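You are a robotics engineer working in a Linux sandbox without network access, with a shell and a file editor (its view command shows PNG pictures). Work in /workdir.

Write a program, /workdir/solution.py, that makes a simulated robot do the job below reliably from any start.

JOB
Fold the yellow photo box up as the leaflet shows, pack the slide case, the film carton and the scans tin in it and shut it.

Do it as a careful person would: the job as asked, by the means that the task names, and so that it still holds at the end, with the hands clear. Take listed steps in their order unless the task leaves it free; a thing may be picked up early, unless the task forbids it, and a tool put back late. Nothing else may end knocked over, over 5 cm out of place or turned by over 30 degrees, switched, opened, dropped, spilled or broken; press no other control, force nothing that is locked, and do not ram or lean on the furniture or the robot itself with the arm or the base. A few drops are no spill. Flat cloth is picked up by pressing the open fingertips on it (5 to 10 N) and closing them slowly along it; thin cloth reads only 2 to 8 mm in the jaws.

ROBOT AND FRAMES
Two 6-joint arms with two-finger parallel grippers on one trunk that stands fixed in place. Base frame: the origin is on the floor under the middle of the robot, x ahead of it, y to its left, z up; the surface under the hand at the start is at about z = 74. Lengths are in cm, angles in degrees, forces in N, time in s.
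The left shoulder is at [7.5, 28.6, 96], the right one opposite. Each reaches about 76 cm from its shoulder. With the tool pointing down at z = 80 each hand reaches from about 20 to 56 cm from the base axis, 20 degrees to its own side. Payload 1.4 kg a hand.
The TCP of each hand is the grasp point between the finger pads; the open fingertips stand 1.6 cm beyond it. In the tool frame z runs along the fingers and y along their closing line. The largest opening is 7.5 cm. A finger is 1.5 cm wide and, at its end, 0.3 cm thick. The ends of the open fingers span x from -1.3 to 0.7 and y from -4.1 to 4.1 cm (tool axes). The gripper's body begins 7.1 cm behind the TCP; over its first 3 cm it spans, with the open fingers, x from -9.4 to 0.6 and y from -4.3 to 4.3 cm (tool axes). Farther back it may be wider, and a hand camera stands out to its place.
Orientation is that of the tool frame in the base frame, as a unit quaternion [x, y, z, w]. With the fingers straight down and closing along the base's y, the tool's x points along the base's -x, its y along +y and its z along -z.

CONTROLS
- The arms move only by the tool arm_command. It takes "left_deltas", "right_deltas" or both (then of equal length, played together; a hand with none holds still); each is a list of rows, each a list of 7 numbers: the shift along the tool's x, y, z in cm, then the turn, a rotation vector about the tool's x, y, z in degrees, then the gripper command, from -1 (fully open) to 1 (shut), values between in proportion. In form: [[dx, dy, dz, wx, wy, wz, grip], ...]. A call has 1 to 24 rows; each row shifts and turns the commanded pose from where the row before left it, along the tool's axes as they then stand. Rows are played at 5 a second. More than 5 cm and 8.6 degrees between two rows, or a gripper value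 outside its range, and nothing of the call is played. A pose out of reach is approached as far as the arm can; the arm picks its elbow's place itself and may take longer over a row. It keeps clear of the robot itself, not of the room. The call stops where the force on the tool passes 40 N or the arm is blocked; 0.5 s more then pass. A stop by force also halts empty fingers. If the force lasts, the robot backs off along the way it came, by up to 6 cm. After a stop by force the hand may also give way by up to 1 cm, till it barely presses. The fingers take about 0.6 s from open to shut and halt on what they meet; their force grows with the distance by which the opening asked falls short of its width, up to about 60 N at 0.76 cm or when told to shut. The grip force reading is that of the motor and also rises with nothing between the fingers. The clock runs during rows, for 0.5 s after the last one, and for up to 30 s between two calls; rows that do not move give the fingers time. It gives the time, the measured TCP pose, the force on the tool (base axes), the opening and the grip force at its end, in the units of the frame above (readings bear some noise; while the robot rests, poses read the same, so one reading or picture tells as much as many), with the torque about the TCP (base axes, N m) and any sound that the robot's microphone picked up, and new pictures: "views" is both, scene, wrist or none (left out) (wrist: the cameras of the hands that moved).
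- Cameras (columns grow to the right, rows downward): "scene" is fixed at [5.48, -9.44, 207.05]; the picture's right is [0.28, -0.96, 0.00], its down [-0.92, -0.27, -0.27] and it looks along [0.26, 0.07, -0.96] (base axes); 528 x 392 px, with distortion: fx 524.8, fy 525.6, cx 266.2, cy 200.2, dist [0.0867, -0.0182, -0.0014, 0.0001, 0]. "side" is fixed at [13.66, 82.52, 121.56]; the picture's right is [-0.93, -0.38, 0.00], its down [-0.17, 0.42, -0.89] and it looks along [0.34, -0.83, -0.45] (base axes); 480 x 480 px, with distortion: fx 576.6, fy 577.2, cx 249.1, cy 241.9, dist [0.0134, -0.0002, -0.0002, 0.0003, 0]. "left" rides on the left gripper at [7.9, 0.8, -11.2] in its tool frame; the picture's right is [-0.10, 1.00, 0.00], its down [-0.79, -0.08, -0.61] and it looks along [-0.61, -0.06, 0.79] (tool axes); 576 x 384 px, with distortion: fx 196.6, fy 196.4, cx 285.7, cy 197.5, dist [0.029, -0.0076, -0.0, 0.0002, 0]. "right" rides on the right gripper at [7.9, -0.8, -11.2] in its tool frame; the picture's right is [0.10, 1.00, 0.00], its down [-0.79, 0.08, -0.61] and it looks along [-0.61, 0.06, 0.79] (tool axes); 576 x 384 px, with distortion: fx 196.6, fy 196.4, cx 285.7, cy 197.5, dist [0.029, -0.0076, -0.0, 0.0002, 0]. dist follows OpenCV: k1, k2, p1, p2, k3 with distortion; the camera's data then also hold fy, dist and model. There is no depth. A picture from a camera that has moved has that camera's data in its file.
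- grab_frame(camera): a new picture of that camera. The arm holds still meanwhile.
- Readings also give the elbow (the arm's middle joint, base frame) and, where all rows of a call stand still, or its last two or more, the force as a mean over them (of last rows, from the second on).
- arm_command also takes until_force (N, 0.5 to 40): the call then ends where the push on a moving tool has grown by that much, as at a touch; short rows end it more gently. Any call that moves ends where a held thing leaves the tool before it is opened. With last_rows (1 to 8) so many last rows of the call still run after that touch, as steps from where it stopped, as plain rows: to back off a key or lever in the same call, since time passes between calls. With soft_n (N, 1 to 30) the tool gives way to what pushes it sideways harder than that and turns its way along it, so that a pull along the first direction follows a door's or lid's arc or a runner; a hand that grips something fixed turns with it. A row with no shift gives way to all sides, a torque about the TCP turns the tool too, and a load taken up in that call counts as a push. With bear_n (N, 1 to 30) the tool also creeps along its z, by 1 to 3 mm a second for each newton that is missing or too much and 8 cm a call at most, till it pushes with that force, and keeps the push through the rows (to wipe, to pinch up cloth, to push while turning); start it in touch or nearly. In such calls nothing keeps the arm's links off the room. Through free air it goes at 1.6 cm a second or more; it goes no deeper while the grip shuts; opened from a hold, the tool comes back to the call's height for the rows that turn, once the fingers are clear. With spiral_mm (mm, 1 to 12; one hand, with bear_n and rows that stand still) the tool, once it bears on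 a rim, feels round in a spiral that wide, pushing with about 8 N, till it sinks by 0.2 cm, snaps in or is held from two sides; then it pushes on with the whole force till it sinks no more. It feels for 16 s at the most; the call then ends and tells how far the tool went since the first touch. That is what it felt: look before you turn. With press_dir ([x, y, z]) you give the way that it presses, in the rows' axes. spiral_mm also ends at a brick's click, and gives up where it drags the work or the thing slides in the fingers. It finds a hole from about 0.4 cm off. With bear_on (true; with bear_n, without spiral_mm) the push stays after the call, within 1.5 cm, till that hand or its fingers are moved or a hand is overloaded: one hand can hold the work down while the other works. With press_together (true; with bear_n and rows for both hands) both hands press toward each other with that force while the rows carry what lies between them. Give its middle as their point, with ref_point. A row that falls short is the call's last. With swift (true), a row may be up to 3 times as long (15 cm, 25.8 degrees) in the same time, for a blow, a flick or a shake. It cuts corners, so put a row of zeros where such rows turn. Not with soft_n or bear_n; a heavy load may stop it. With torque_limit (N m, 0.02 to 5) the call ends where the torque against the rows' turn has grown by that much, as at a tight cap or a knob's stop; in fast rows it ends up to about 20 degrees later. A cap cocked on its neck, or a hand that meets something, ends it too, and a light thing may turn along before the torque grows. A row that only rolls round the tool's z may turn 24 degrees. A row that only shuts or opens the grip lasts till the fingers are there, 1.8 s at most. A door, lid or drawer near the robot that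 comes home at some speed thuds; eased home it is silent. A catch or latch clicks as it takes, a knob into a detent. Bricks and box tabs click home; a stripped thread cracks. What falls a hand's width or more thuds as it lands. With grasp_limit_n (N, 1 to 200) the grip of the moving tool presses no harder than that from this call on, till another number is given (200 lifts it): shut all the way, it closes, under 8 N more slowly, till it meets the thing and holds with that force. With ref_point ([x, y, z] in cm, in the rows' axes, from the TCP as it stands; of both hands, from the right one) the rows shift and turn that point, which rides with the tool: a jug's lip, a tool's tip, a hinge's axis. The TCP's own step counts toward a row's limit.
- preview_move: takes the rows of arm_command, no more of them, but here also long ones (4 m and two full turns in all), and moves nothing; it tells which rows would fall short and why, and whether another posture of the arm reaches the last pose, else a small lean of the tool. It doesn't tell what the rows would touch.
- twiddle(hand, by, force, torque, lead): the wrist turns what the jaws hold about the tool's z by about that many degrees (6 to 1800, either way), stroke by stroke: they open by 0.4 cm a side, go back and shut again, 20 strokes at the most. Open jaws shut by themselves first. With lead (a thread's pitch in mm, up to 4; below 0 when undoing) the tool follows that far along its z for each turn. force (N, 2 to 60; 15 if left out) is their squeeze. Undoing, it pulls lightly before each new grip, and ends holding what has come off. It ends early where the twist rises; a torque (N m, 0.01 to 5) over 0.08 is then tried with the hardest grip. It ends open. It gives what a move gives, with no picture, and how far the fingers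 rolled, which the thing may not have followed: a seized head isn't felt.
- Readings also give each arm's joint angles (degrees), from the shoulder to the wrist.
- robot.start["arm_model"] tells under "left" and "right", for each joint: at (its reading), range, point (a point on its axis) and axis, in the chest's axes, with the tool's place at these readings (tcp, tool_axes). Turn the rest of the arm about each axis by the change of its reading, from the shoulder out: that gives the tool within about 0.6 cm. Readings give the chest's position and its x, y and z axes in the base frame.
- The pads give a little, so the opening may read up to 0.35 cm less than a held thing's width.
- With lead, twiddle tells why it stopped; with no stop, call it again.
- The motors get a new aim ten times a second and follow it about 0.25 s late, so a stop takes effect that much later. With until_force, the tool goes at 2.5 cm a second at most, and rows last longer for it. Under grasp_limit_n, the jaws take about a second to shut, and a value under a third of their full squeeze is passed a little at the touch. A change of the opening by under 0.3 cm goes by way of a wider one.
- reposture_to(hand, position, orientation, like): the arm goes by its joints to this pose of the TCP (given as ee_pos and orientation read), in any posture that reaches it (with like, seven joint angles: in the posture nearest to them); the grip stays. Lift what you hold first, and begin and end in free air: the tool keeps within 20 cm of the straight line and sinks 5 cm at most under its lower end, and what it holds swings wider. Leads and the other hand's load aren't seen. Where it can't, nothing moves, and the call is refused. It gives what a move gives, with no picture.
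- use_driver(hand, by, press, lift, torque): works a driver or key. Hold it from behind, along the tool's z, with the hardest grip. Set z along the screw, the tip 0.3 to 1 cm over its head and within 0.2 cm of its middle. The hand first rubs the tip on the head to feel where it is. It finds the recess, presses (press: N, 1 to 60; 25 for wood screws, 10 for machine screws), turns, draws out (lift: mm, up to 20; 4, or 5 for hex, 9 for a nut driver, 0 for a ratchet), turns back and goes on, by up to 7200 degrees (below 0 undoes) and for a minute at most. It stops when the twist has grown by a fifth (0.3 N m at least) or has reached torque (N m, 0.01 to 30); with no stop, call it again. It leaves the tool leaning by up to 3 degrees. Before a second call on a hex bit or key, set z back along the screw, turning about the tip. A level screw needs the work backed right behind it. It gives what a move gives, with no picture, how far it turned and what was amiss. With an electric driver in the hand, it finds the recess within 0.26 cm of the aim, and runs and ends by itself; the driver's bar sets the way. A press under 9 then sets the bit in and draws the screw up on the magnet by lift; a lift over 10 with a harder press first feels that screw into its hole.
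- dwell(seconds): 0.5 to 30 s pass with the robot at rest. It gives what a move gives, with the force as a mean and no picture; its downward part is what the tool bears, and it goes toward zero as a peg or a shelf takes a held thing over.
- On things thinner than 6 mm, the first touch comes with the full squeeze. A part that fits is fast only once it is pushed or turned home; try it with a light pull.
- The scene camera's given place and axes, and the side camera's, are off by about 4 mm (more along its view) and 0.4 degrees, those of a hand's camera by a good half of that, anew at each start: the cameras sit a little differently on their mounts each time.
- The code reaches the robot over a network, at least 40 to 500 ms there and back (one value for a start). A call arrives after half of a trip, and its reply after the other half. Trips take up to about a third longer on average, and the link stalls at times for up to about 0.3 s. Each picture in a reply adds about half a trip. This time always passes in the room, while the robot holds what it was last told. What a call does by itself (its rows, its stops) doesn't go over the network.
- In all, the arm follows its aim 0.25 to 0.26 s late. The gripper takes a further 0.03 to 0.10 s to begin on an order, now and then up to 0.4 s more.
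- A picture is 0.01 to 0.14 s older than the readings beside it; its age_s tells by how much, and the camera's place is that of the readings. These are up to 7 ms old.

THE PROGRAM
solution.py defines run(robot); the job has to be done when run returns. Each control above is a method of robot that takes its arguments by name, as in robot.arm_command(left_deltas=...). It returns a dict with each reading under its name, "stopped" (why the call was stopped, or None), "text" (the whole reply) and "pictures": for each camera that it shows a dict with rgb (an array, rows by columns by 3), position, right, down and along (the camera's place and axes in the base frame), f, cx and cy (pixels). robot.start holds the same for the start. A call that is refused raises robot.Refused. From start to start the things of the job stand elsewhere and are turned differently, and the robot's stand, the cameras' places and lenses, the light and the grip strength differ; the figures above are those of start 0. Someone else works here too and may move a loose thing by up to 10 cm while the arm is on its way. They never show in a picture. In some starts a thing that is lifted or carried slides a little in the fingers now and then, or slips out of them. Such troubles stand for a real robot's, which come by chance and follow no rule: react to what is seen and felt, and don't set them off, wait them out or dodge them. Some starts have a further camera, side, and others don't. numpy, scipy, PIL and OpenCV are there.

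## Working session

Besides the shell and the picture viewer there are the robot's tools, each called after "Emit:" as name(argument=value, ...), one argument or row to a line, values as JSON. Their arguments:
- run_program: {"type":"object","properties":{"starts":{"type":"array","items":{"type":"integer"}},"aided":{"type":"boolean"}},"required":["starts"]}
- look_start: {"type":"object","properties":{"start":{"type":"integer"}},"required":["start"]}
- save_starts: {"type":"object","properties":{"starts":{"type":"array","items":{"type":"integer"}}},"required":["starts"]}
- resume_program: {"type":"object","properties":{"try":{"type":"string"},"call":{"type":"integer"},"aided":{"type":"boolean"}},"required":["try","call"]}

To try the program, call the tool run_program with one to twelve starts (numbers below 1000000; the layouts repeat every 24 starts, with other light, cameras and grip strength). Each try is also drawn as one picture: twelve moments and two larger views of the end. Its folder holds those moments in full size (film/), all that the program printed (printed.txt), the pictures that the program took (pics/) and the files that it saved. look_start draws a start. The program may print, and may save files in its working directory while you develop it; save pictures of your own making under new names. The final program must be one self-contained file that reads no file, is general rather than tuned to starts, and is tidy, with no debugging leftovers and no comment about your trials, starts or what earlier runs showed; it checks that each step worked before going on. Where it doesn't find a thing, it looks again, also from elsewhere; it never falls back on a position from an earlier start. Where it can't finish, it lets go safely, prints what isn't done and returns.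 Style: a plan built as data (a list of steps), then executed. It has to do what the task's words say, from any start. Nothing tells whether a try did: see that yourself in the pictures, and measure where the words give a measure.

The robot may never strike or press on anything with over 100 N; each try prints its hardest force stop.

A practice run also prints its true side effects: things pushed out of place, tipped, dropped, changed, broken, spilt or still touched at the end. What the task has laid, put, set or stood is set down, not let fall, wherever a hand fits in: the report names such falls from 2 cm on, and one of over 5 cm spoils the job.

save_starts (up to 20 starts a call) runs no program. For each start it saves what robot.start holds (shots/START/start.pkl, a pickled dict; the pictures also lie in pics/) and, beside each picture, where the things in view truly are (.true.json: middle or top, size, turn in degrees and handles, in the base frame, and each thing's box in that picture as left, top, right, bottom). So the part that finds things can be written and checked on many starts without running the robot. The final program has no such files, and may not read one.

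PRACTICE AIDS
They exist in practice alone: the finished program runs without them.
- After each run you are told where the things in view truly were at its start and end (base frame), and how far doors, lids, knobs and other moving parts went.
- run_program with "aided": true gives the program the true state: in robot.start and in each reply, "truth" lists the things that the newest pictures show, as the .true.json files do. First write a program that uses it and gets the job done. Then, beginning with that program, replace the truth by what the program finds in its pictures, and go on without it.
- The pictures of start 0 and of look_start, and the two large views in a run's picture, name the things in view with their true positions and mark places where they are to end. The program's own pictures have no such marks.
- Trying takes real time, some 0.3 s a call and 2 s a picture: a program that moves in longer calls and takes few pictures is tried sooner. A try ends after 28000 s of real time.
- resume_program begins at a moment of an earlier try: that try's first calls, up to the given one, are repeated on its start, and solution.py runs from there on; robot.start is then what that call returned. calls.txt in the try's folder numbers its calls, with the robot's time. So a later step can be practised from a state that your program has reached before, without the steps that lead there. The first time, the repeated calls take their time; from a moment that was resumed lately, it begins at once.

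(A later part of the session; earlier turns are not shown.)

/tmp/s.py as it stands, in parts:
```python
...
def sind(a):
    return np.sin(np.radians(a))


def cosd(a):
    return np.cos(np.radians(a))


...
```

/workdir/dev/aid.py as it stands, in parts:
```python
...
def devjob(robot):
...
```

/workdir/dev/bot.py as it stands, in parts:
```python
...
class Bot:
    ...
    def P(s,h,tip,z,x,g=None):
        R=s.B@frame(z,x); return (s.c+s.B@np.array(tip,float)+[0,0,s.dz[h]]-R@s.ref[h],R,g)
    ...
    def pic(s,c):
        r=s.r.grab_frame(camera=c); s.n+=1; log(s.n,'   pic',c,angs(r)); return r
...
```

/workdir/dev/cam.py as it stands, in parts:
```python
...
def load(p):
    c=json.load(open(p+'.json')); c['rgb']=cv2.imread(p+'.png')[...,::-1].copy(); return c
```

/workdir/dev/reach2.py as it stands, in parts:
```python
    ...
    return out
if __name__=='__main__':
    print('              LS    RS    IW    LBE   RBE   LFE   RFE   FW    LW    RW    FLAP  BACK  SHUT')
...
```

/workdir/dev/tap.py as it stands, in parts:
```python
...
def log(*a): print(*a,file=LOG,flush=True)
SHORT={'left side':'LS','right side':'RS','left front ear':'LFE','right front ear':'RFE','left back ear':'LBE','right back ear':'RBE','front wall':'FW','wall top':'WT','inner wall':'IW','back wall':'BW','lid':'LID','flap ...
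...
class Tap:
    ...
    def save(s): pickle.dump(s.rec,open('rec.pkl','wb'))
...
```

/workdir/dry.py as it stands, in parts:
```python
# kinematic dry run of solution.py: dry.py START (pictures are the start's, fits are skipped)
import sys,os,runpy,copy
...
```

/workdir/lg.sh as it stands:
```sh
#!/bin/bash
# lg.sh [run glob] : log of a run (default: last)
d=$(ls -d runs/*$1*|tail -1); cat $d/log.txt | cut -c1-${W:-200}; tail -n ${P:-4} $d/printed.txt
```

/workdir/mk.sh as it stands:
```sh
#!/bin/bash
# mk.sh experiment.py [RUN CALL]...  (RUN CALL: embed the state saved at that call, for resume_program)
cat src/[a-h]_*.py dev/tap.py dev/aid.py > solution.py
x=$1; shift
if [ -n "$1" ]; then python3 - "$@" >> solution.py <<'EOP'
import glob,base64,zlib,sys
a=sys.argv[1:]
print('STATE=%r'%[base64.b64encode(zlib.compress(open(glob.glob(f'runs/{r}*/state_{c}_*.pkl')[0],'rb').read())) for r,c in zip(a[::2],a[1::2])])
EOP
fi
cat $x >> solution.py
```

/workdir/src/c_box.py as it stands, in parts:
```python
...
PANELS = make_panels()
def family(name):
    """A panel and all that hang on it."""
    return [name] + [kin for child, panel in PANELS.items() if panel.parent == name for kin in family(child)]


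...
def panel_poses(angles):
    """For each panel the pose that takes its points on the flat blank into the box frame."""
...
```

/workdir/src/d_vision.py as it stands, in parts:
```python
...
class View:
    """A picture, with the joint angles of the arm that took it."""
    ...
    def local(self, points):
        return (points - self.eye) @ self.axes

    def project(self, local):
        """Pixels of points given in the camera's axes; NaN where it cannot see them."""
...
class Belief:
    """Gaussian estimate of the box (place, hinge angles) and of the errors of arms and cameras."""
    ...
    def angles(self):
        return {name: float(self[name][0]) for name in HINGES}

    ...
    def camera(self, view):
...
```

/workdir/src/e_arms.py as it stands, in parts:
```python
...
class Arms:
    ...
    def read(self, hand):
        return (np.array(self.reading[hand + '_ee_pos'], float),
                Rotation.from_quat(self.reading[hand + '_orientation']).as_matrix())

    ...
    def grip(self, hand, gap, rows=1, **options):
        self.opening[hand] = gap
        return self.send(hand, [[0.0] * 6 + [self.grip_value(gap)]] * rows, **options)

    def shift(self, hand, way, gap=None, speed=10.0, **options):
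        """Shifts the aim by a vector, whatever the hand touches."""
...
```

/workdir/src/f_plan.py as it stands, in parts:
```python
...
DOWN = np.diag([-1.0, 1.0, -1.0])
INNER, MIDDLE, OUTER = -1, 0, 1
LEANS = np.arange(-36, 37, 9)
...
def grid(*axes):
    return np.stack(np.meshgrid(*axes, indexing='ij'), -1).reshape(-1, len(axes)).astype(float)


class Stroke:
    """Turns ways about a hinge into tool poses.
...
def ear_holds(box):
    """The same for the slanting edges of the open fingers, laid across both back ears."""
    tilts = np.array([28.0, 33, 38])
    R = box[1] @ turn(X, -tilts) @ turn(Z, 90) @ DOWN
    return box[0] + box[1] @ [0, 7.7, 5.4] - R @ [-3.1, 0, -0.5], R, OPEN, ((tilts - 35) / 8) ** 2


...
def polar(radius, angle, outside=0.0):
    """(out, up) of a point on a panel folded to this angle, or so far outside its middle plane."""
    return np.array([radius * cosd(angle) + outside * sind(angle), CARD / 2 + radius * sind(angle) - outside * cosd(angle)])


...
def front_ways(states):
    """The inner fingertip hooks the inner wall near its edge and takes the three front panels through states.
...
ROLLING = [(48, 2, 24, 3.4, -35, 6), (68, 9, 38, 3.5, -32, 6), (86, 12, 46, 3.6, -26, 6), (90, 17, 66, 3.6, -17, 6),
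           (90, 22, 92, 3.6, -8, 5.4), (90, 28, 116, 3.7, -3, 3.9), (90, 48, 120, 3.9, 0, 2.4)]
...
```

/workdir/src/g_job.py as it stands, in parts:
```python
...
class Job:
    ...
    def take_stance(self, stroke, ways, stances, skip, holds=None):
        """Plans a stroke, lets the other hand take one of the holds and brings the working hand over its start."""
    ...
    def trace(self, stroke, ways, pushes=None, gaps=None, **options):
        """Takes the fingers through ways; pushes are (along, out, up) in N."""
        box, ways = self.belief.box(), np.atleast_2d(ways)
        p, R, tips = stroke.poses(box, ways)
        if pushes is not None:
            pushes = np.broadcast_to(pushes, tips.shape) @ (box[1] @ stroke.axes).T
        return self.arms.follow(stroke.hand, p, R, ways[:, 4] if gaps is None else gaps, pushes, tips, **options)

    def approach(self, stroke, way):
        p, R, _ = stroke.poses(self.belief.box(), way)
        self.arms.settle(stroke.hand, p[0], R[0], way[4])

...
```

```bash
cd /workdir && ls runs/038_start21/ runs/038_start21/pics runs/038_start21/film | head -150; python3 - <<'E'
import json
t=json.load(open('shots/21/pics/000_scene.true.json'))
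for x in (t['things'] if isinstance(t,dict) else t): print(json.dumps(x)[:330])
E
```

```text
runs/038_start21/:
belief_106.pkl
belief_111.pkl
belief_120.pkl
belief_124.pkl
belief_13.pkl
belief_133.pkl
belief_138.pkl
belief_146.pkl
belief_151.pkl
belief_160.pkl
belief_165.pkl
belief_175.pkl
belief_181.pkl
belief_188.pkl
belief_19.pkl
belief_194.pkl
belief_25.pkl
belief_32.pkl
belief_36.pkl
belief_4.pkl
belief_42.pkl
belief_48.pkl
belief_54.pkl
belief_60.pkl
belief_66.pkl
belief_7.pkl
belief_73.pkl
belief_77.pkl
belief_82.pkl
belief_85.pkl
belief_91.pkl
belief_97.pkl
calls.txt
film
film.png
log.txt
pics
printed.txt
prior_106.pkl
prior_111.pkl
prior_120.pkl
prior_124.pkl
prior_13.pkl
prior_133.pkl
prior_138.pkl
prior_146.pkl
prior_151.pkl
prior_160.pkl
prior_165.pkl
prior_175.pkl
prior_181.pkl
prior_188.pkl
prior_19.pkl
prior_194.pkl
prior_25.pkl
prior_32.pkl
prior_36.pkl
prior_4.pkl
prior_42.pkl
prior_48.pkl
prior_54.pkl
prior_60.pkl
prior_66.pkl
prior_7.pkl
prior_73.pkl
prior_77.pkl
prior_82.pkl
prior_85.pkl
prior_91.pkl
prior_97.pkl
rec.pkl
solution.py
state_111_tuck_left_back_ear.pkl
state_124_tuck_right_back_ear.pkl
state_138_tuck_left_front_ear.pkl
state_151_tuck_right_front_ear.pkl
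state_165_raise_front.pkl
state_177_nudge_left_side.pkl
state_183_nudge_right_side.pkl
state_207_roll_front.pkl
state_33_fold_left_side_79.pkl
state_74_fold_right_side_79.pkl
state_82_carry_(38,_5,_0).pkl
state_98_fold_inner_wall_14.pkl

runs/038_start21/film:
00_0s.png
01_14s.png
02_33s.png
03_66s.png
04_90s.png
05_108s.png
06_145s.png
07_176s.png
08_227s.png
09_282s.png
10_330s.png
11_378s.png

runs/038_start21/pics:
000_left.json
000_left.png
000_right.json
000_right.png
000_scene.json
000_scene.png
000_side.json
000_side.png
003_scene.json
003_scene.png
004_scene.json
004_scene.png
007_left.json
007_left.png
015_left.json
015_left.png
023_left.json
023_left.png
031_left.json
031_left.png
040_left.json
040_left.png
045_left.json
045_left.png
053_left.json
053_left.png
061_left.json
061_left.png
069_left.json
069_left.png
076_left.json
076_left.png
084_left.json
084_left.png
093_left.json
093_left.png
098_left.json
098_left.png
104_left.json
104_left.png
107_left.json
107_left.png
114_left.json
114_left.png
121_left.json
121_left.png
131_left.json
131_left.png
137_left.json
{"name": "yellow photo box", "centre": [35.6, 9.2, 74.1], "size": [17.3, 15.3, 0.3], "yaw": 19.0, "tilt": 0, "foot_top_z": [74.0, 74.3], "box": [247, 207, 317, 283]}
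{"name": "slide case", "centre": [28.1, -32.3, 75.1], "size": [7.5, 5.5, 2.2], "yaw": -27.0, "tilt": 0, "foot_top_z": [74.0, 76.2], "box": [122, 172, 148, 205]}
{"name": "yellow photo box inside", "top": [35.5, 9.4, 74.3], "size": [14.6, 11.6], "yaw": 19.0}
{"name": "film carton", "centre": [49.0, -25.3, 75.9], "size": [6.0, 3.8, 3.8], "yaw": -38.0, "tilt": 0, "foot_top_z": [74.0, 77.8], "box": [117, 257, 150, 288]}
{"name": "scans tin", "centre": [33.6, -20.2, 74.9], "size": [5.0, 5.0, 1.9], "yaw": 90.0, "tilt": 0, "foot_top_z": [74.0, 75.9], "box": [160, 207, 180, 227]}
{"name": "yellow photo box left side", "centre": [24.9, 5.6, 74.1], "moves": "turns", "axis": [-0.32, 0.95, 0.0], "pivot": [27.4, 6.4, 74.1], "now": -0.0, "shut_open": [90.0, 0.0], "box": [247, 189, 303, 216]}
{"name": "yellow photo box left front ear", "centre": [28.2, -4.1, 74.1], "handles": [[29.9, -5.9, 74.1]], "moves": "turns", "axis": [-0.95, -0.32, 0.0], "pivot": [27.2, -1.4, 74.1], "now": -0.0, "shut_open": [90.0, 0.0], "box": [223, 203, 248, 219]}
{"name": "yellow photo box front wall", "centre": [38.9, -0.5, 74.1], "moves": "turns", "axis": [-0.95, -0.32, 0.0], "pivot": [38.1, 2.0, 74.1], "now": -0.0, "shut_open": [90.0, 0.0], "box": [226, 216, 257, 286]}
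{"name": "yellow photo box left back ear", "centre": [21.6, 15.3, 74.1], "handles": [[21.8, 17.8, 74.1]], "moves": "turns", "axis": [0.95, 0.32, 0.0], "pivot": [22.5, 12.5, 74.1], "now": 0.0, "shut_open": [90.0, 0.0], "box": [299, 187, 324, 206]}
{"name": "yellow photo box wall top", "centre": [39.9, -3.3, 74.1], "moves": "turns", "axis": [-0.95, -0.32, 0.0], "pivot": [39.8, -3.0, 74.1], "now": -0.0, "shut_open": [90.0, 0.0], "box": [224, 220, 236, 285]}
{"name": "yellow photo box inner wall", "centre": [40.9, -6.1, 74.1], "handles": [[41.4, -7.8, 74.1]], "moves": "turns", "axis": [-0.95, -0.32, 0.0], "pivot": [40.0, -3.7, 74.1], "now": -0.0, "shut_open": [90.0, 0.0], "box": [205, 220, 233, 287]}
{"name": "yellow photo box back wall", "centre": [32.2, 19.0, 74.1], "moves": "turns", "axis": [0.95, 0.32, 0.0], "pivot": [33.1, 16.5, 74.1], "now": -0.0, "shut_open": [90.0, 0.0], "box": [304, 204, 338, 272]}
{"name": "yellow photo box right side", "centre": [46.3, 12.9, 74.1], "moves": "turns", "axis": [0.32, -0.95, 0.0], "pivot": [43.8, 12.1, 74.1], "now": -0.0, "shut_open": [90.0, 0.0], "box": [258, 272, 321, 304]}
{"name": "yellow photo box right front ear", "centre": [49.6, 3.2, 74.1], "handles": [[49.9, 0.9, 74.1]], "moves": "turns", "axis": [-0.95, -0.32, 0.0], "pivot": [48.7, 6.0, 74.1], "now": -0.0, "shut_open": [90.0, 0.0], "box": [235, 284, 261, 306]}
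{"name": "yellow photo box left lid wing", "centre": [19.3, 25.3, 74.1], "handles": [[17.3, 25.9, 74.1]], "moves": "turns", "axis": [-0.32, 0.95, 0.0], "pivot": [21.3, 25.6, 74.1], "now": 0.0, "shut_open": [90.0, 0.0], "box": [326, 183, 374, 205]}
{"name": "yellow photo box lid", "centre": [29.1, 28.3, 74.1], "moves": "turns", "axis": [0.95, 0.32, 0.0], "pivot": [31.4, 21.5, 74.1], "now": 0.0, "shut_open": [90.0, 0.0], "box": [324, 197, 393, 268]}
```

View /workdir/runs/038_start69/film.png

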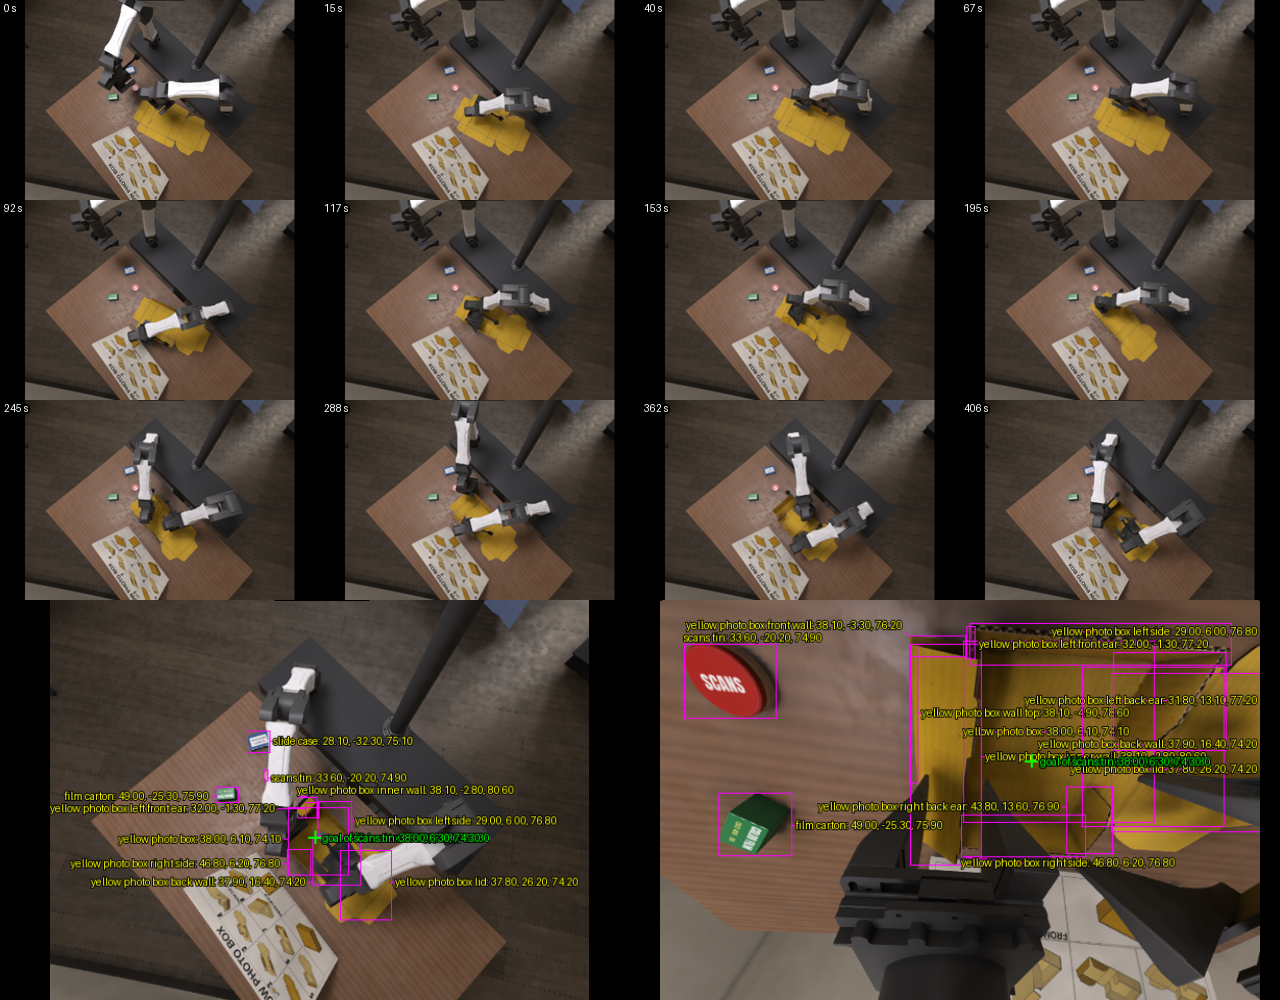

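```bash
cd /workdir && ls runs/038_start69/pics/*.png | tail -22; python3 - <<'E'
from PIL import Image
import glob
fs=sorted(glob.glob('runs/038_start69/pics/*_right.png'))
print(fs)
ims=[Image.open(f) for f in fs[-4:]]
W=Image.new('RGB',(1728,1152))
for i,im in enumerate(ims): W.paste(im.resize((864,576),Image.LANCZOS),((i%2)*864,(i//2)*576))
W.save('v/a.png')
E
```

```text
runs/038_start69/pics/110_left.png
runs/038_start69/pics/113_left.png
runs/038_start69/pics/120_left.png
runs/038_start69/pics/127_left.png
runs/038_start69/pics/134_left.png
runs/038_start69/pics/141_left.png
runs/038_start69/pics/151_left.png
runs/038_start69/pics/157_left.png
runs/038_start69/pics/167_left.png
runs/038_start69/pics/171_left.png
runs/038_start69/pics/182_right.png
runs/038_start69/pics/187_right.png
runs/038_start69/pics/196_right.png
runs/038_start69/pics/202_right.png
runs/038_start69/pics/211_right.png
runs/038_start69/pics/217_right.png
runs/038_start69/pics/226_right.png
runs/038_start69/pics/233_right.png
runs/038_start69/pics/240_left.png
runs/038_start69/pics/248_right.png
runs/038_start69/pics/263_right.png
runs/038_start69/pics/264_scene.png
['runs/038_start69/pics/000_right.png', 'runs/038_start69/pics/182_right.png', 'runs/038_start69/pics/187_right.png', 'runs/038_start69/pics/196_right.png', 'runs/038_start69/pics/202_right.png', 'runs/038_start69/pics/211_right.png', 'runs/038_start69/pics/217_right.png', 'runs/038_start69/pics/226_right.png', 'runs/038_start69/pics/233_right.png', 'runs/038_start69/pics/248_right.png', 'runs/038_start69/pics/263_right.png']
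```

View /workdir/v/a.png

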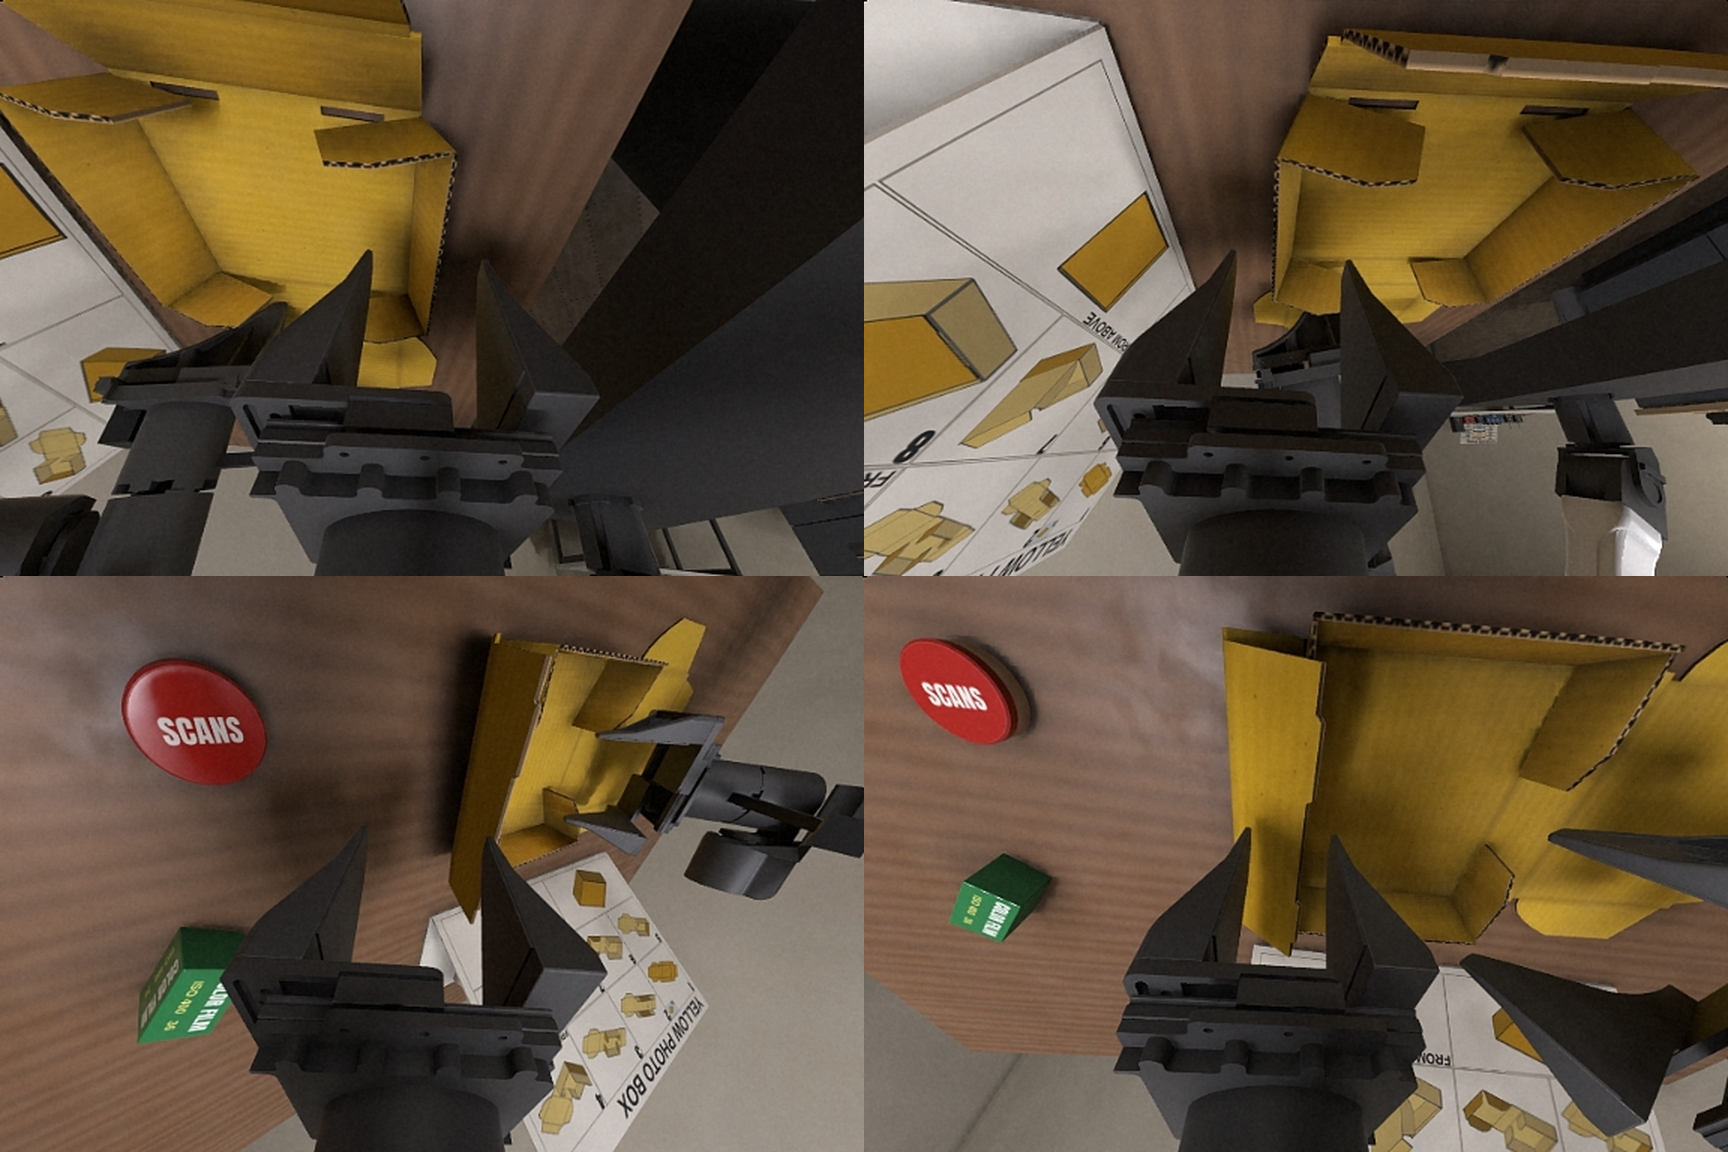

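```bash
cd /workdir && cat > dev/rect.py <<'E'
import sys,pickle,glob,json
from PIL import Image
src=''.join(open(f).read() for f in sorted(glob.glob('src/[a-h]_*.py'))); exec(src)
def load(run,n):
    d=glob.glob(f'runs/{run}*')[0]; st,hs,arms,name=pickle.load(open(f'{d}/prior_{n}.pkl','rb')); B=Belief.__new__(Belief); B.__dict__.update(st)
    B.x,B.cov,T=pickle.load(open(f'{d}/belief_{n}.pkl','rb')); rec=pickle.load(open(f'{d}/rec.pkl','rb'))
    k=sum(1 for c,r in rec[1:n+1] if r.get('pictures')); pic=dict(rec[n][1]['pictures'][name])
    fs=[f for f in sorted(glob.glob(f'{d}/pics/*.png')) if not f.split('/')[-1].startswith('000')]
    pic['rgb']=np.array(Image.open(fs[k-1]).convert('RGB')); v=View(name,pic,B.mounts[name]); v.eye,v.axes=B.camera(v); return B,v,T
def rect(B,v,x0,x1,y0,y1,z,s=60,panel='base'):
    xs,ys=np.meshgrid(np.arange(x0,x1,1/s),np.arange(y1,y0,-1/s)); P=np.stack([xs,ys,0*xs+z],-1); a,b=panel_poses(B.angles())[panel]; p,R=B.box(); P=(P@b.T+a)@R.T+p
    px=np.nan_to_num(v.project(v.local(P)),nan=-9).astype(np.float32); im=cv2.remap(v.picture['rgb'],px[...,0],px[...,1],cv2.INTER_CUBIC)
    for y in np.arange(np.ceil(y0*2)/2,y1,.5): r=int((y1-y)*s); cv2.line(im,(0,r),(14,r),(255,255,255)); cv2.putText(im,f'{y:.1f}',(16,r+4),0,.4,(255,255,255)); im[r,::12]=255
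    for x in np.arange(np.ceil(x0),x1): c=int((x-x0)*s); cv2.putText(im,f'{x:.0f}',(c-4,12),0,.4,(255,255,255)); im[::12,c]=255
    return im
if __name__=='__main__':
    out=[]
    for run,n,box in (('038_start21',85,(-10,10,-20.5,-17)),('038_start21',85,(-10,10,-9,-5.5)),('038_start21',160,(-10,10,-9,-5.5)),('038_start69',197,(-10,10,-9,-5.5)),('038_start21',181,(-10,10,-9,-5.5))):
        B,v,T=load(run,n); out.append(rect(B,v,*box,0.27,70))
    Image.fromarray(np.vstack(out)).save('v/a.png')
E
python3 dev/rect.py
```

```text
Traceback (most recent call last):
  File "/workdir/dev/rect.py", line 19, in <module>
    B,v,T=load(run,n); out.append(rect(B,v,*box,0.27,70))
                                  ~~~~^^^^^^^^^^^^^^^^^^
  File "/workdir/dev/rect.py", line 13, in rect
    for y in np.arange(np.ceil(y0*2)/2,y1,.5): r=int((y1-y)*s); cv2.line(im,(0,r),(14,r),(255,255,255)); cv2.putText(im,f'{y:.1f}',(16,r+4),0,.4,(255,255,255)); im[r,::12]=255
                                                                                                                                                                 ~~^^^^^^^^
IndexError: index 245 is out of bounds for axis 0 with size 245
```

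View /workdir/v/a.png

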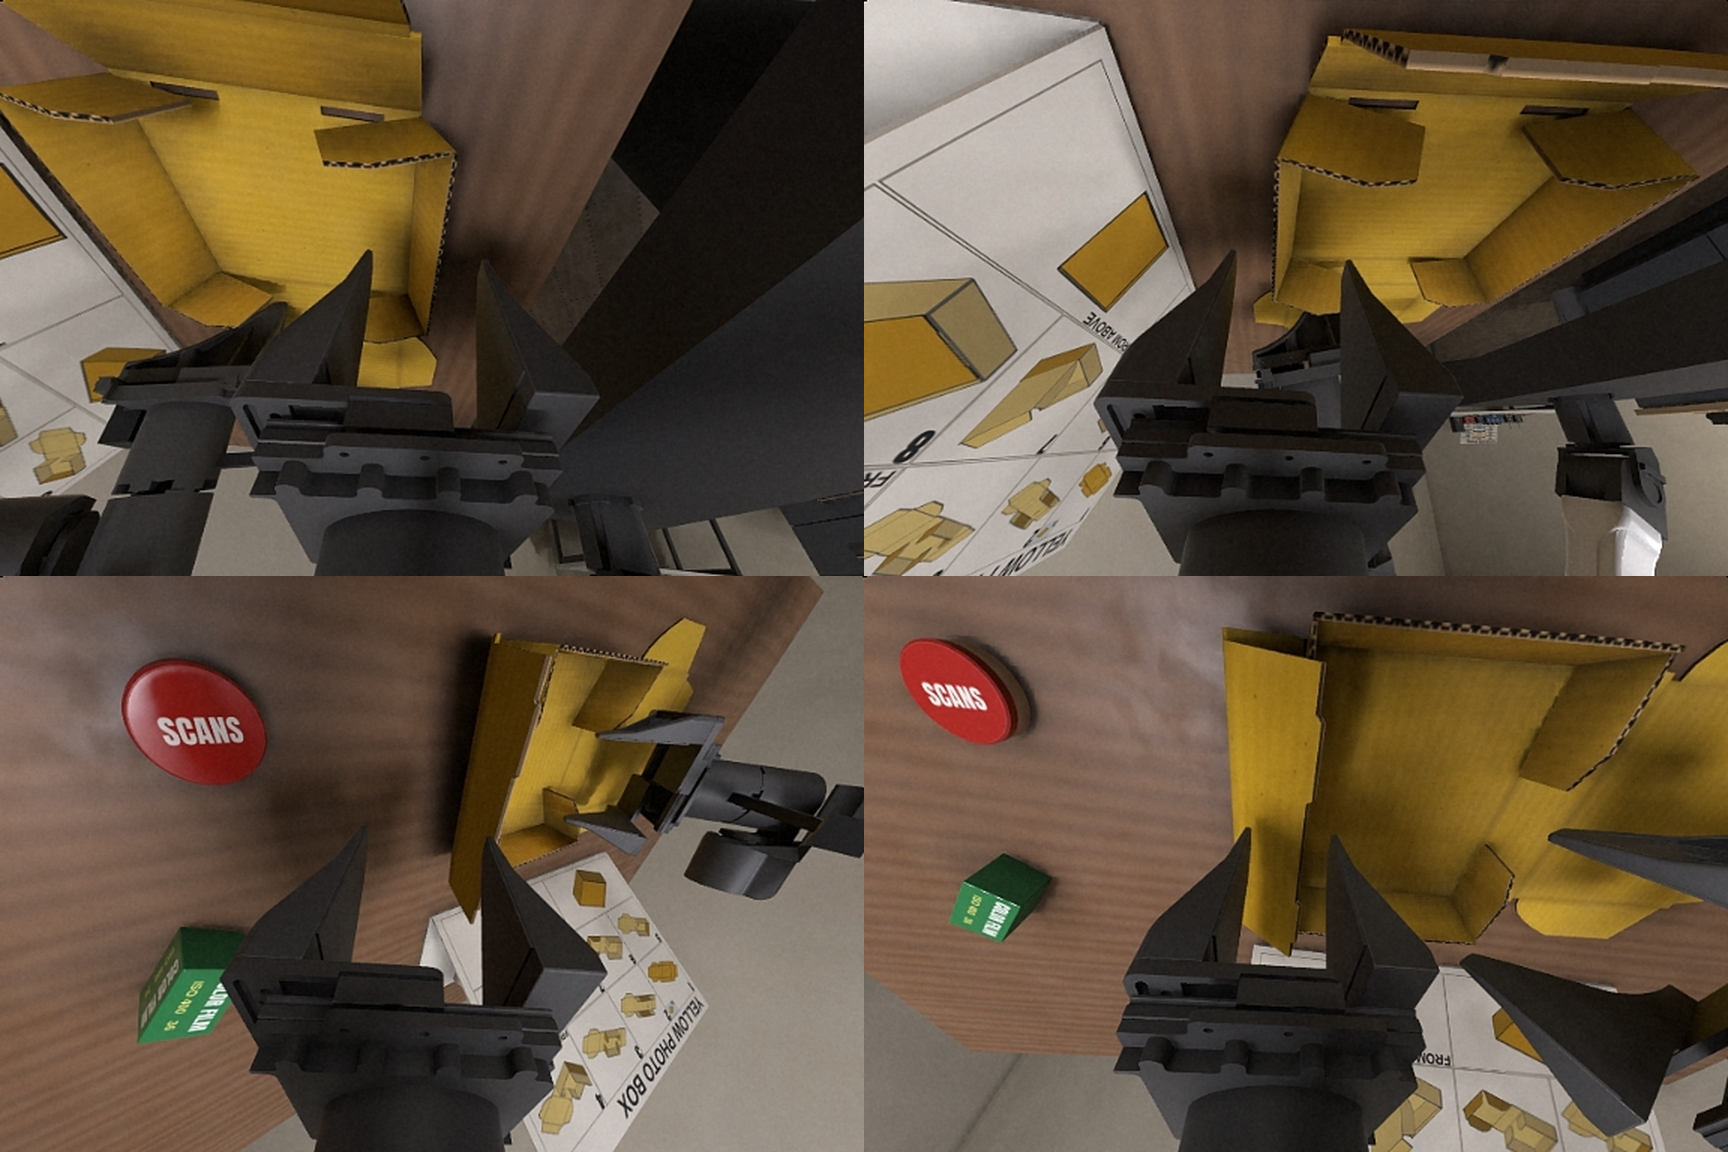

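```bash
cd /workdir && sed -i 's/r=int((y1-y)\*s);/r=min(int((y1-y)*s),len(im)-1);/' dev/rect.py && python3 dev/rect.py && echo ok
```

```text
ok
```

View /workdir/v/a.png

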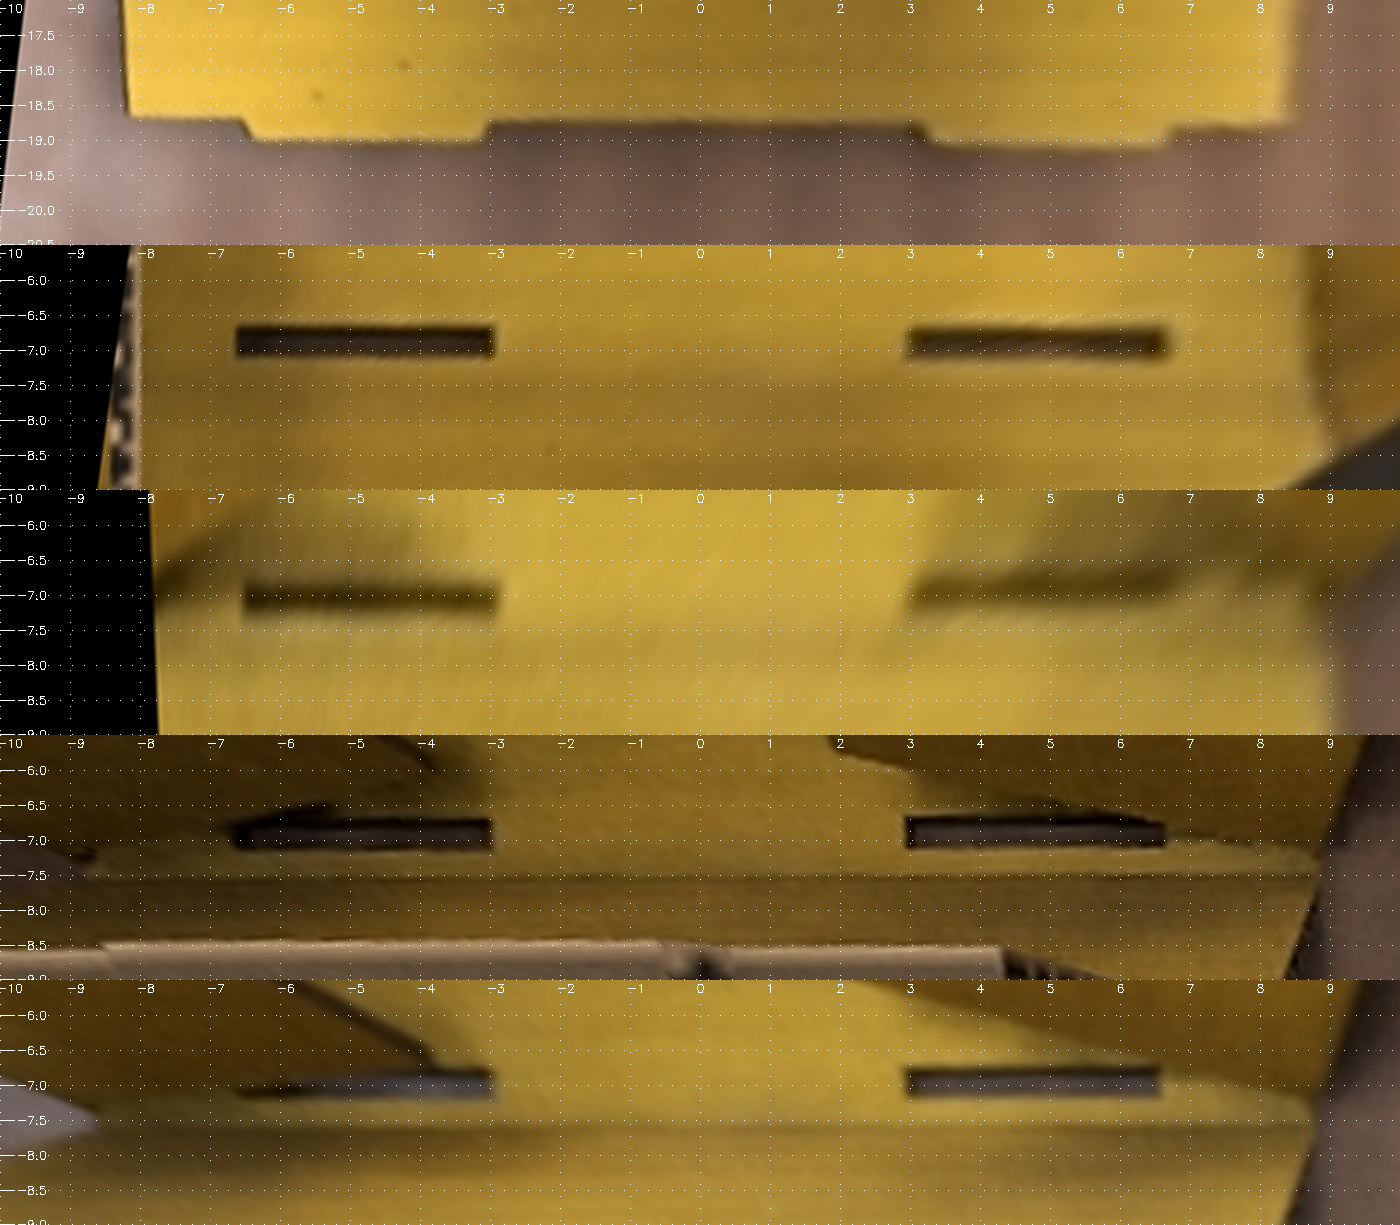

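```bash
cd /workdir
cat > dev/x3.py <<'E'
def ang(tap,tag=''):
    T=tap.T; f,w,i=[T[n]['now'] for n in ('front wall','wall top','inner wall')]
    e=polar(5.32,f)+polar(.67,f+w)+polar(5.39,f+w+i)-2*polar(0,0)
    log('      ',tag,f'FW {f:.1f} WT {w:.1f} IW {i:.1f} tab y {-7.65-e[0]:.2f} z {e[1]:.2f}',*[f"{SHORT[n]} {T[n]['now']:.1f}" for n in ('left front ear','right front ear','left side','right side')])
def run(robot):
    tap,job=devjob(robot); self=job; A=job.arms
    stroke, (ways, pushes) = Stroke(PANELS['front wall'].hinge, PANELS['front wall'].out), front_ways(ROLLING)
    before = ways[0] + [[0, 2.5, 3, 0, 0, 0], [0, 2, 0, 0, 0, 0]]
    skip = family('front wall') + ['left front ear', 'right front ear']
    self.take_stance(stroke, np.vstack([before, ways]), grid([-1.5, 0, 1.5], LEANS, [-8, 0, 8], [0, 180]), skip, ear_holds(self.belief.box()))
    self.approach(stroke, before[1])
    for way, push in zip(ways, pushes):
        self.trace(stroke, way, push, speed=4); ang(tap)
    h=stroke.hand
    A.grip(h, 0.0, rows=5, grasp_limit_n=20); ang(tap,'squeezed')
    w=self.way(stroke,INNER)
    for r in (6,12,18,24,30):
        g=.94*cosd(r)+(5.6-w[2])*sind(r)
        self.trace(stroke,[w[0],w[1],w[2]-.25*min(r/12,1),r,g,INNER],[0,0,-8],gaps=0.0,spin=10,rest=2); ang(tap,f'roll {r}')
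    A.grip(h, 4.5, rows=3); ang(tap,'open')
    A.shift(h,3*Z); ang(tap,'up')
    tap.save()
E
./mk.sh dev/x3.py 038_start21 183
```

```text
(no output)
```

Emit:
resume_program(
  try="038_start21",
  call=183,
  aided=true,
)

```text
start 21: the program ran to its end; ended at 384 s after 28 calls; force stops 0; side effects: lab box front is still touched; lab box right back ear is still touched; lab box left back ear is still touched; picture: runs/039_start21/film.png
truly, at the start (base frame, cm): yellow photo box middle [35.6, 9.2, 74.1], turned 19.0 degrees; slide case middle [28.1, -32.3, 75.1], turned -27.0 degrees; yellow photo box inside top [35.5, 9.4, 74.3], turned 19.0 degrees; film carton middle [49.0, -25.3, 75.9], turned -38.0 degrees; scans tin middle [33.6, -20.2, 74.9], turned 90.0 degrees; yellow photo box left side middle [24.9, 5.6, 74.1], turned to -0.0 degrees (shut 90.0, open 0.0); yellow photo box left front ear middle [28.2, -4.1, 74.1], turned to -0.0 degrees (shut 90.0, open 0.0); yellow photo box front wall middle [38.9, -0.5, 74.1], turned to -0.0 degrees (shut 90.0, open 0.0); yellow photo box left back ear middle [21.6, 15.3, 74.1], turned to 0.0 degrees (shut 90.0, open 0.0); yellow photo box wall top middle [39.9, -3.3, 74.1], turned to -0.0 degrees (shut 90.0, open 0.0); yellow photo box inner wall middle [40.9, -6.1, 74.1], turned to -0.0 degrees (shut 90.0, open 0.0); yellow photo box back wall middle [32.2, 19.0, 74.1], turned to -0.0 degrees (shut 90.0, open 0.0); yellow photo box right side middle [46.3, 12.9, 74.1], turned to -0.0 degrees (shut 90.0, open 0.0); yellow photo box right front ear middle [49.6, 3.2, 74.1], turned to -0.0 degrees (shut 90.0, open 0.0); yellow photo box left lid wing middle [19.3, 25.3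, 74.1], turned to 0.0 degrees (shut 90.0, open 0.0); yellow photo box lid middle [29.1, 28.3, 74.1], turned to 0.0 degrees (shut 90.0, open 0.0)
truly, at the end (base frame, cm): yellow photo box middle [38.4, 6.2, 74.1], turned 1.0 degrees; slide case middle [28.1, -32.3, 75.1], turned -27.0 degrees; yellow photo box inside top [38.4, 6.4, 74.3], turned 1.0 degrees; film carton middle [49.0, -25.3, 75.9], turned -38.0 degrees; scans tin middle [33.6, -20.2, 74.9], turned 90.0 degrees; yellow photo box inner wall middle [38.6, -0.7, 77.1], turned to 108.3 degrees (shut 90.0, open 0.0); yellow photo box front wall middle [38.6, -1.4, 76.8], turned to 90.4 degrees (shut 90.0, open 0.0); yellow photo box wall top middle [38.6, -1.1, 79.6], turned to 70.5 degrees (shut 90.0, open 0.0); yellow photo box right front ear middle [44.3, -1.0, 76.7], turned to 90.1 degrees (shut 90.0, open 0.0); yellow photo box right back ear middle [44.5, 12.0, 76.7], turned to 125.4 degrees (shut 90.0, open 0.0); yellow photo box left front ear middle [33.0, -1.2, 76.7], turned to 90.1 degrees (shut 90.0, open 0.0); yellow photo box left back ear middle [32.3, 11.9, 76.7], turned to 119.6 degrees (shut 90.0, open 0.0); yellow photo box right side middle [47.0, 6.4, 76.8], turned to 91.5 degrees (shut 90.0, open 0.0); yellow photo box back wall middle [38.2, 16.5, 74.2], turned to 0.2 degrees (shut 90.0, open 0.0); yellow photo box left side middle [29.9, 6.0, 76.8], turned to 91.5 degrees (shut 90.0, open 0.0); yellow photo box lid middle [38.0, 26.3, 74.2], turned to -0.2 degrees (shut 90.0, open 0.0)
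truly, parts that move: yellow photo box left side turns from 90 (shut) to 0 (open) degrees: -0 at the start, -0 to 140.7 on the way, 91.5 at the end; yellow photo box left front ear turns from 90 (shut) to 0 (open) degrees: -0 at the start, -8.6 to 163 on the way, 90.1 at the end; yellow photo box front wall turns from 90 (shut) to 0 (open) degrees: -0 at the start, -0.2 to 90.6 on the way, 90.4 at the end; yellow photo box left back ear turns from 90 (shut) to 0 (open) degrees: 0 at the start, -8.7 to 170.7 on the way, 119.6 at the end; yellow photo box wall top turns from 90 (shut) to 0 (open) degrees: -0 at the start, -0.6 to 70.6 on the way, 70.5 at the end; yellow photo box inner wall turns from 90 (shut) to 0 (open) degrees: -0 at the start, -0.1 to 111 on the way, 108.3 at the end; yellow photo box back wall turns from 90 (shut) to 0 (open) degrees: -0 at the start, -0.4 to 0.4 on the way, 0.2 at the end; yellow photo box right side turns from 90 (shut) to 0 (open) degrees: -0 at the start, -0 to 146.2 on the way, 91.5 at the end
```

```bash
cd /workdir; ./lg.sh | tail -n +8
```

```text
194 look right moved [-0.0 -0.0 0.1] play [-0.0 0.0 0.2 0.2 -0.0 0.0] 303 LS:82>82(92) LBE:95>95(116) RS:88>88(92) RBE:86>86(113) 
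  plan 0.1/0.1s right [  0.   0.   0. 180.] [0.1 2.2 4.8]
195 r a-0.0 I[7.6 7.6] O[12.5 4.2] r-35 F[-1.4 1.2 1.0] g6.0 LBE=117 RBE=114
196 r a-0.2 I[7.4 7.6] O[12.3 4.2] r-35 F[2.8 0.1 2.1] g6.0 
197 r a-0.2 I[5.1 7.9] O[10.0 4.4] r-36 F[0.9 0.9 1.6] g6.0 FW=50
        FW 50.0 WT 1.4 IW 23.2 tab y -12.92 z 9.93 LFE 90.4 RFE 95.1 LS 92.0 RS 92.0
198 r a-0.2 I[0.9 9.1] O[5.9 5.9] r-32 F[2.2 2.3 -0.7] g6.0 FW=78 WT=2 IW=24
        FW 78.1 WT 2.3 IW 24.2 tab y -7.50 z 11.22 LFE 90.4 RFE 95.1 LS 92.0 RS 92.0
199 r a-0.3 I[-2.1 8.5] O[3.3 5.9] r-25 F[3.1 3.9 2.2] g6.0 FW=90 WT=9 IW=38
        FW 90.5 WT 9.0 IW 38.0 tab y -3.52 z 9.76 LFE 90.4 RFE 95.1 LS 92.0 RS 92.0
200 r a-0.2 I[-3.2 6.8] O[2.6 5.2] r-16 F[2.6 3.5 4.0] g6.0 RBE=115 FW=91 WT=28 IW=52
        FW 90.6 WT 28.0 IW 52.3 tab y -1.95 z 6.90 LFE 90.4 RFE 95.1 LS 92.0 RS 92.0
201 r a-0.3 I[-3.4 5.0] O[2.0 4.2] r-8 F[0.9 0.9 6.4] g5.4 LBE=118 RBE=116 FW=90 WT=55 IW=55
        FW 90.5 WT 55.3 IW 54.6 tab y -2.00 z 3.95 LFE 90.4 RFE 95.1 LS 91.9 RS 92.0
202 r a-0.1 I[-2.7 3.4] O[1.2 3.2] r-4 F[2.7 -0.5 3.7] g3.9 RBE=117 WT=67 IW=68
        FW 90.3 WT 67.1 IW 67.5 tab y -3.19 z 1.91 LFE 90.4 RFE 95.1 LS 91.6 RS 91.6
203 r a-0.1 I[-1.6 2.3] O[0.9 2.3] r0 F[3.5 0.3 2.9] g2.5 RFE=93 RBE=118 WT=68 IW=91 B=38.0,5.8,-1
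        FW 90.1 WT 68.0 IW 90.7 tab y -5.07 z 0.68 LFE 90.4 RFE 93.0 LS 91.6 RS 91.6
204 r a-0.1 I[-0.2 2.1] O[0.7 2.1] r1 F[-3.2 -4.6 3.6] g0.9 25N RFE=90 WT=69 IW=111
       squeezed FW 90.0 WT 69.2 IW 110.8 tab y -7.02 z 0.30 LFE 89.6 RFE 89.6 LS 91.6 RS 91.6
205 r a-0.0 I[-0.5 2.0] O[0.4 2.0] r5 F[0.9 4.4 7.9] g1.0 29N 
       roll 6 FW 90.5 WT 69.0 IW 111.0 tab y -7.02 z 0.30 LFE 90.0 RFE 90.0 LS 91.5 RS 91.5
206 r a-0.0 I[-0.6 1.9] O[0.7 2.1] r10 F[1.3 5.7 9.8] g1.3 22N RBE=119 WT=70 IW=110
       roll 12 FW 90.5 WT 69.8 IW 110.3 tab y -7.03 z 0.29 LFE 90.0 RFE 90.0 LS 91.5 RS 91.5
207 r a-0.0 I[-0.6 1.7] O[1.1 2.2] r16 F[2.5 6.5 7.4] g1.7 20N LBE=119
       roll 18 FW 90.5 WT 70.3 IW 109.8 tab y -7.03 z 0.29 LFE 90.0 RFE 90.0 LS 91.5 RS 91.5
208 r a-0.4 I[-0.9 1.6] O[1.1 2.3] r22 F[-5.0 0.2 12.1] g2.1 24N RBE=121 B=38.2,6.0,0
       roll 24 FW 90.5 WT 70.5 IW 109.5 tab y -7.02 z 0.28 LFE 90.0 RFE 90.0 LS 91.5 RS 91.5
209 r a-0.6 I[-0.9 1.2] O[1.3 2.2] r25 F[-2.4 1.4 21.3] g2.4 22N RBE=122 WT=71
       roll 30 FW 90.5 WT 70.6 IW 109.5 tab y -7.03 z 0.28 LFE 90.0 RFE 90.0 LS 91.5 RS 91.5
210 r a-1.0 I[-1.8 0.5] O[2.1 2.4] r26 F[2.1 2.3 16.2] g4.4 RBE=123 IW=108
       open FW 90.4 WT 70.6 IW 108.3 tab y -6.91 z 0.28 LFE 90.1 RFE 90.1 LS 91.5 RS 91.5
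211 r a-2.6 I[-3.2 1.4] O[1.0 3.1] r22 F[-0.5 0.4 -1.7] g4.5 2N LBE=120 RBE=125 WT=70 B=38.4,6.2,1
       up FW 90.4 WT 70.5 IW 108.3 tab y -6.90 z 0.28 LFE 90.1 RFE 90.1 LS 91.5 RS 91.5
```

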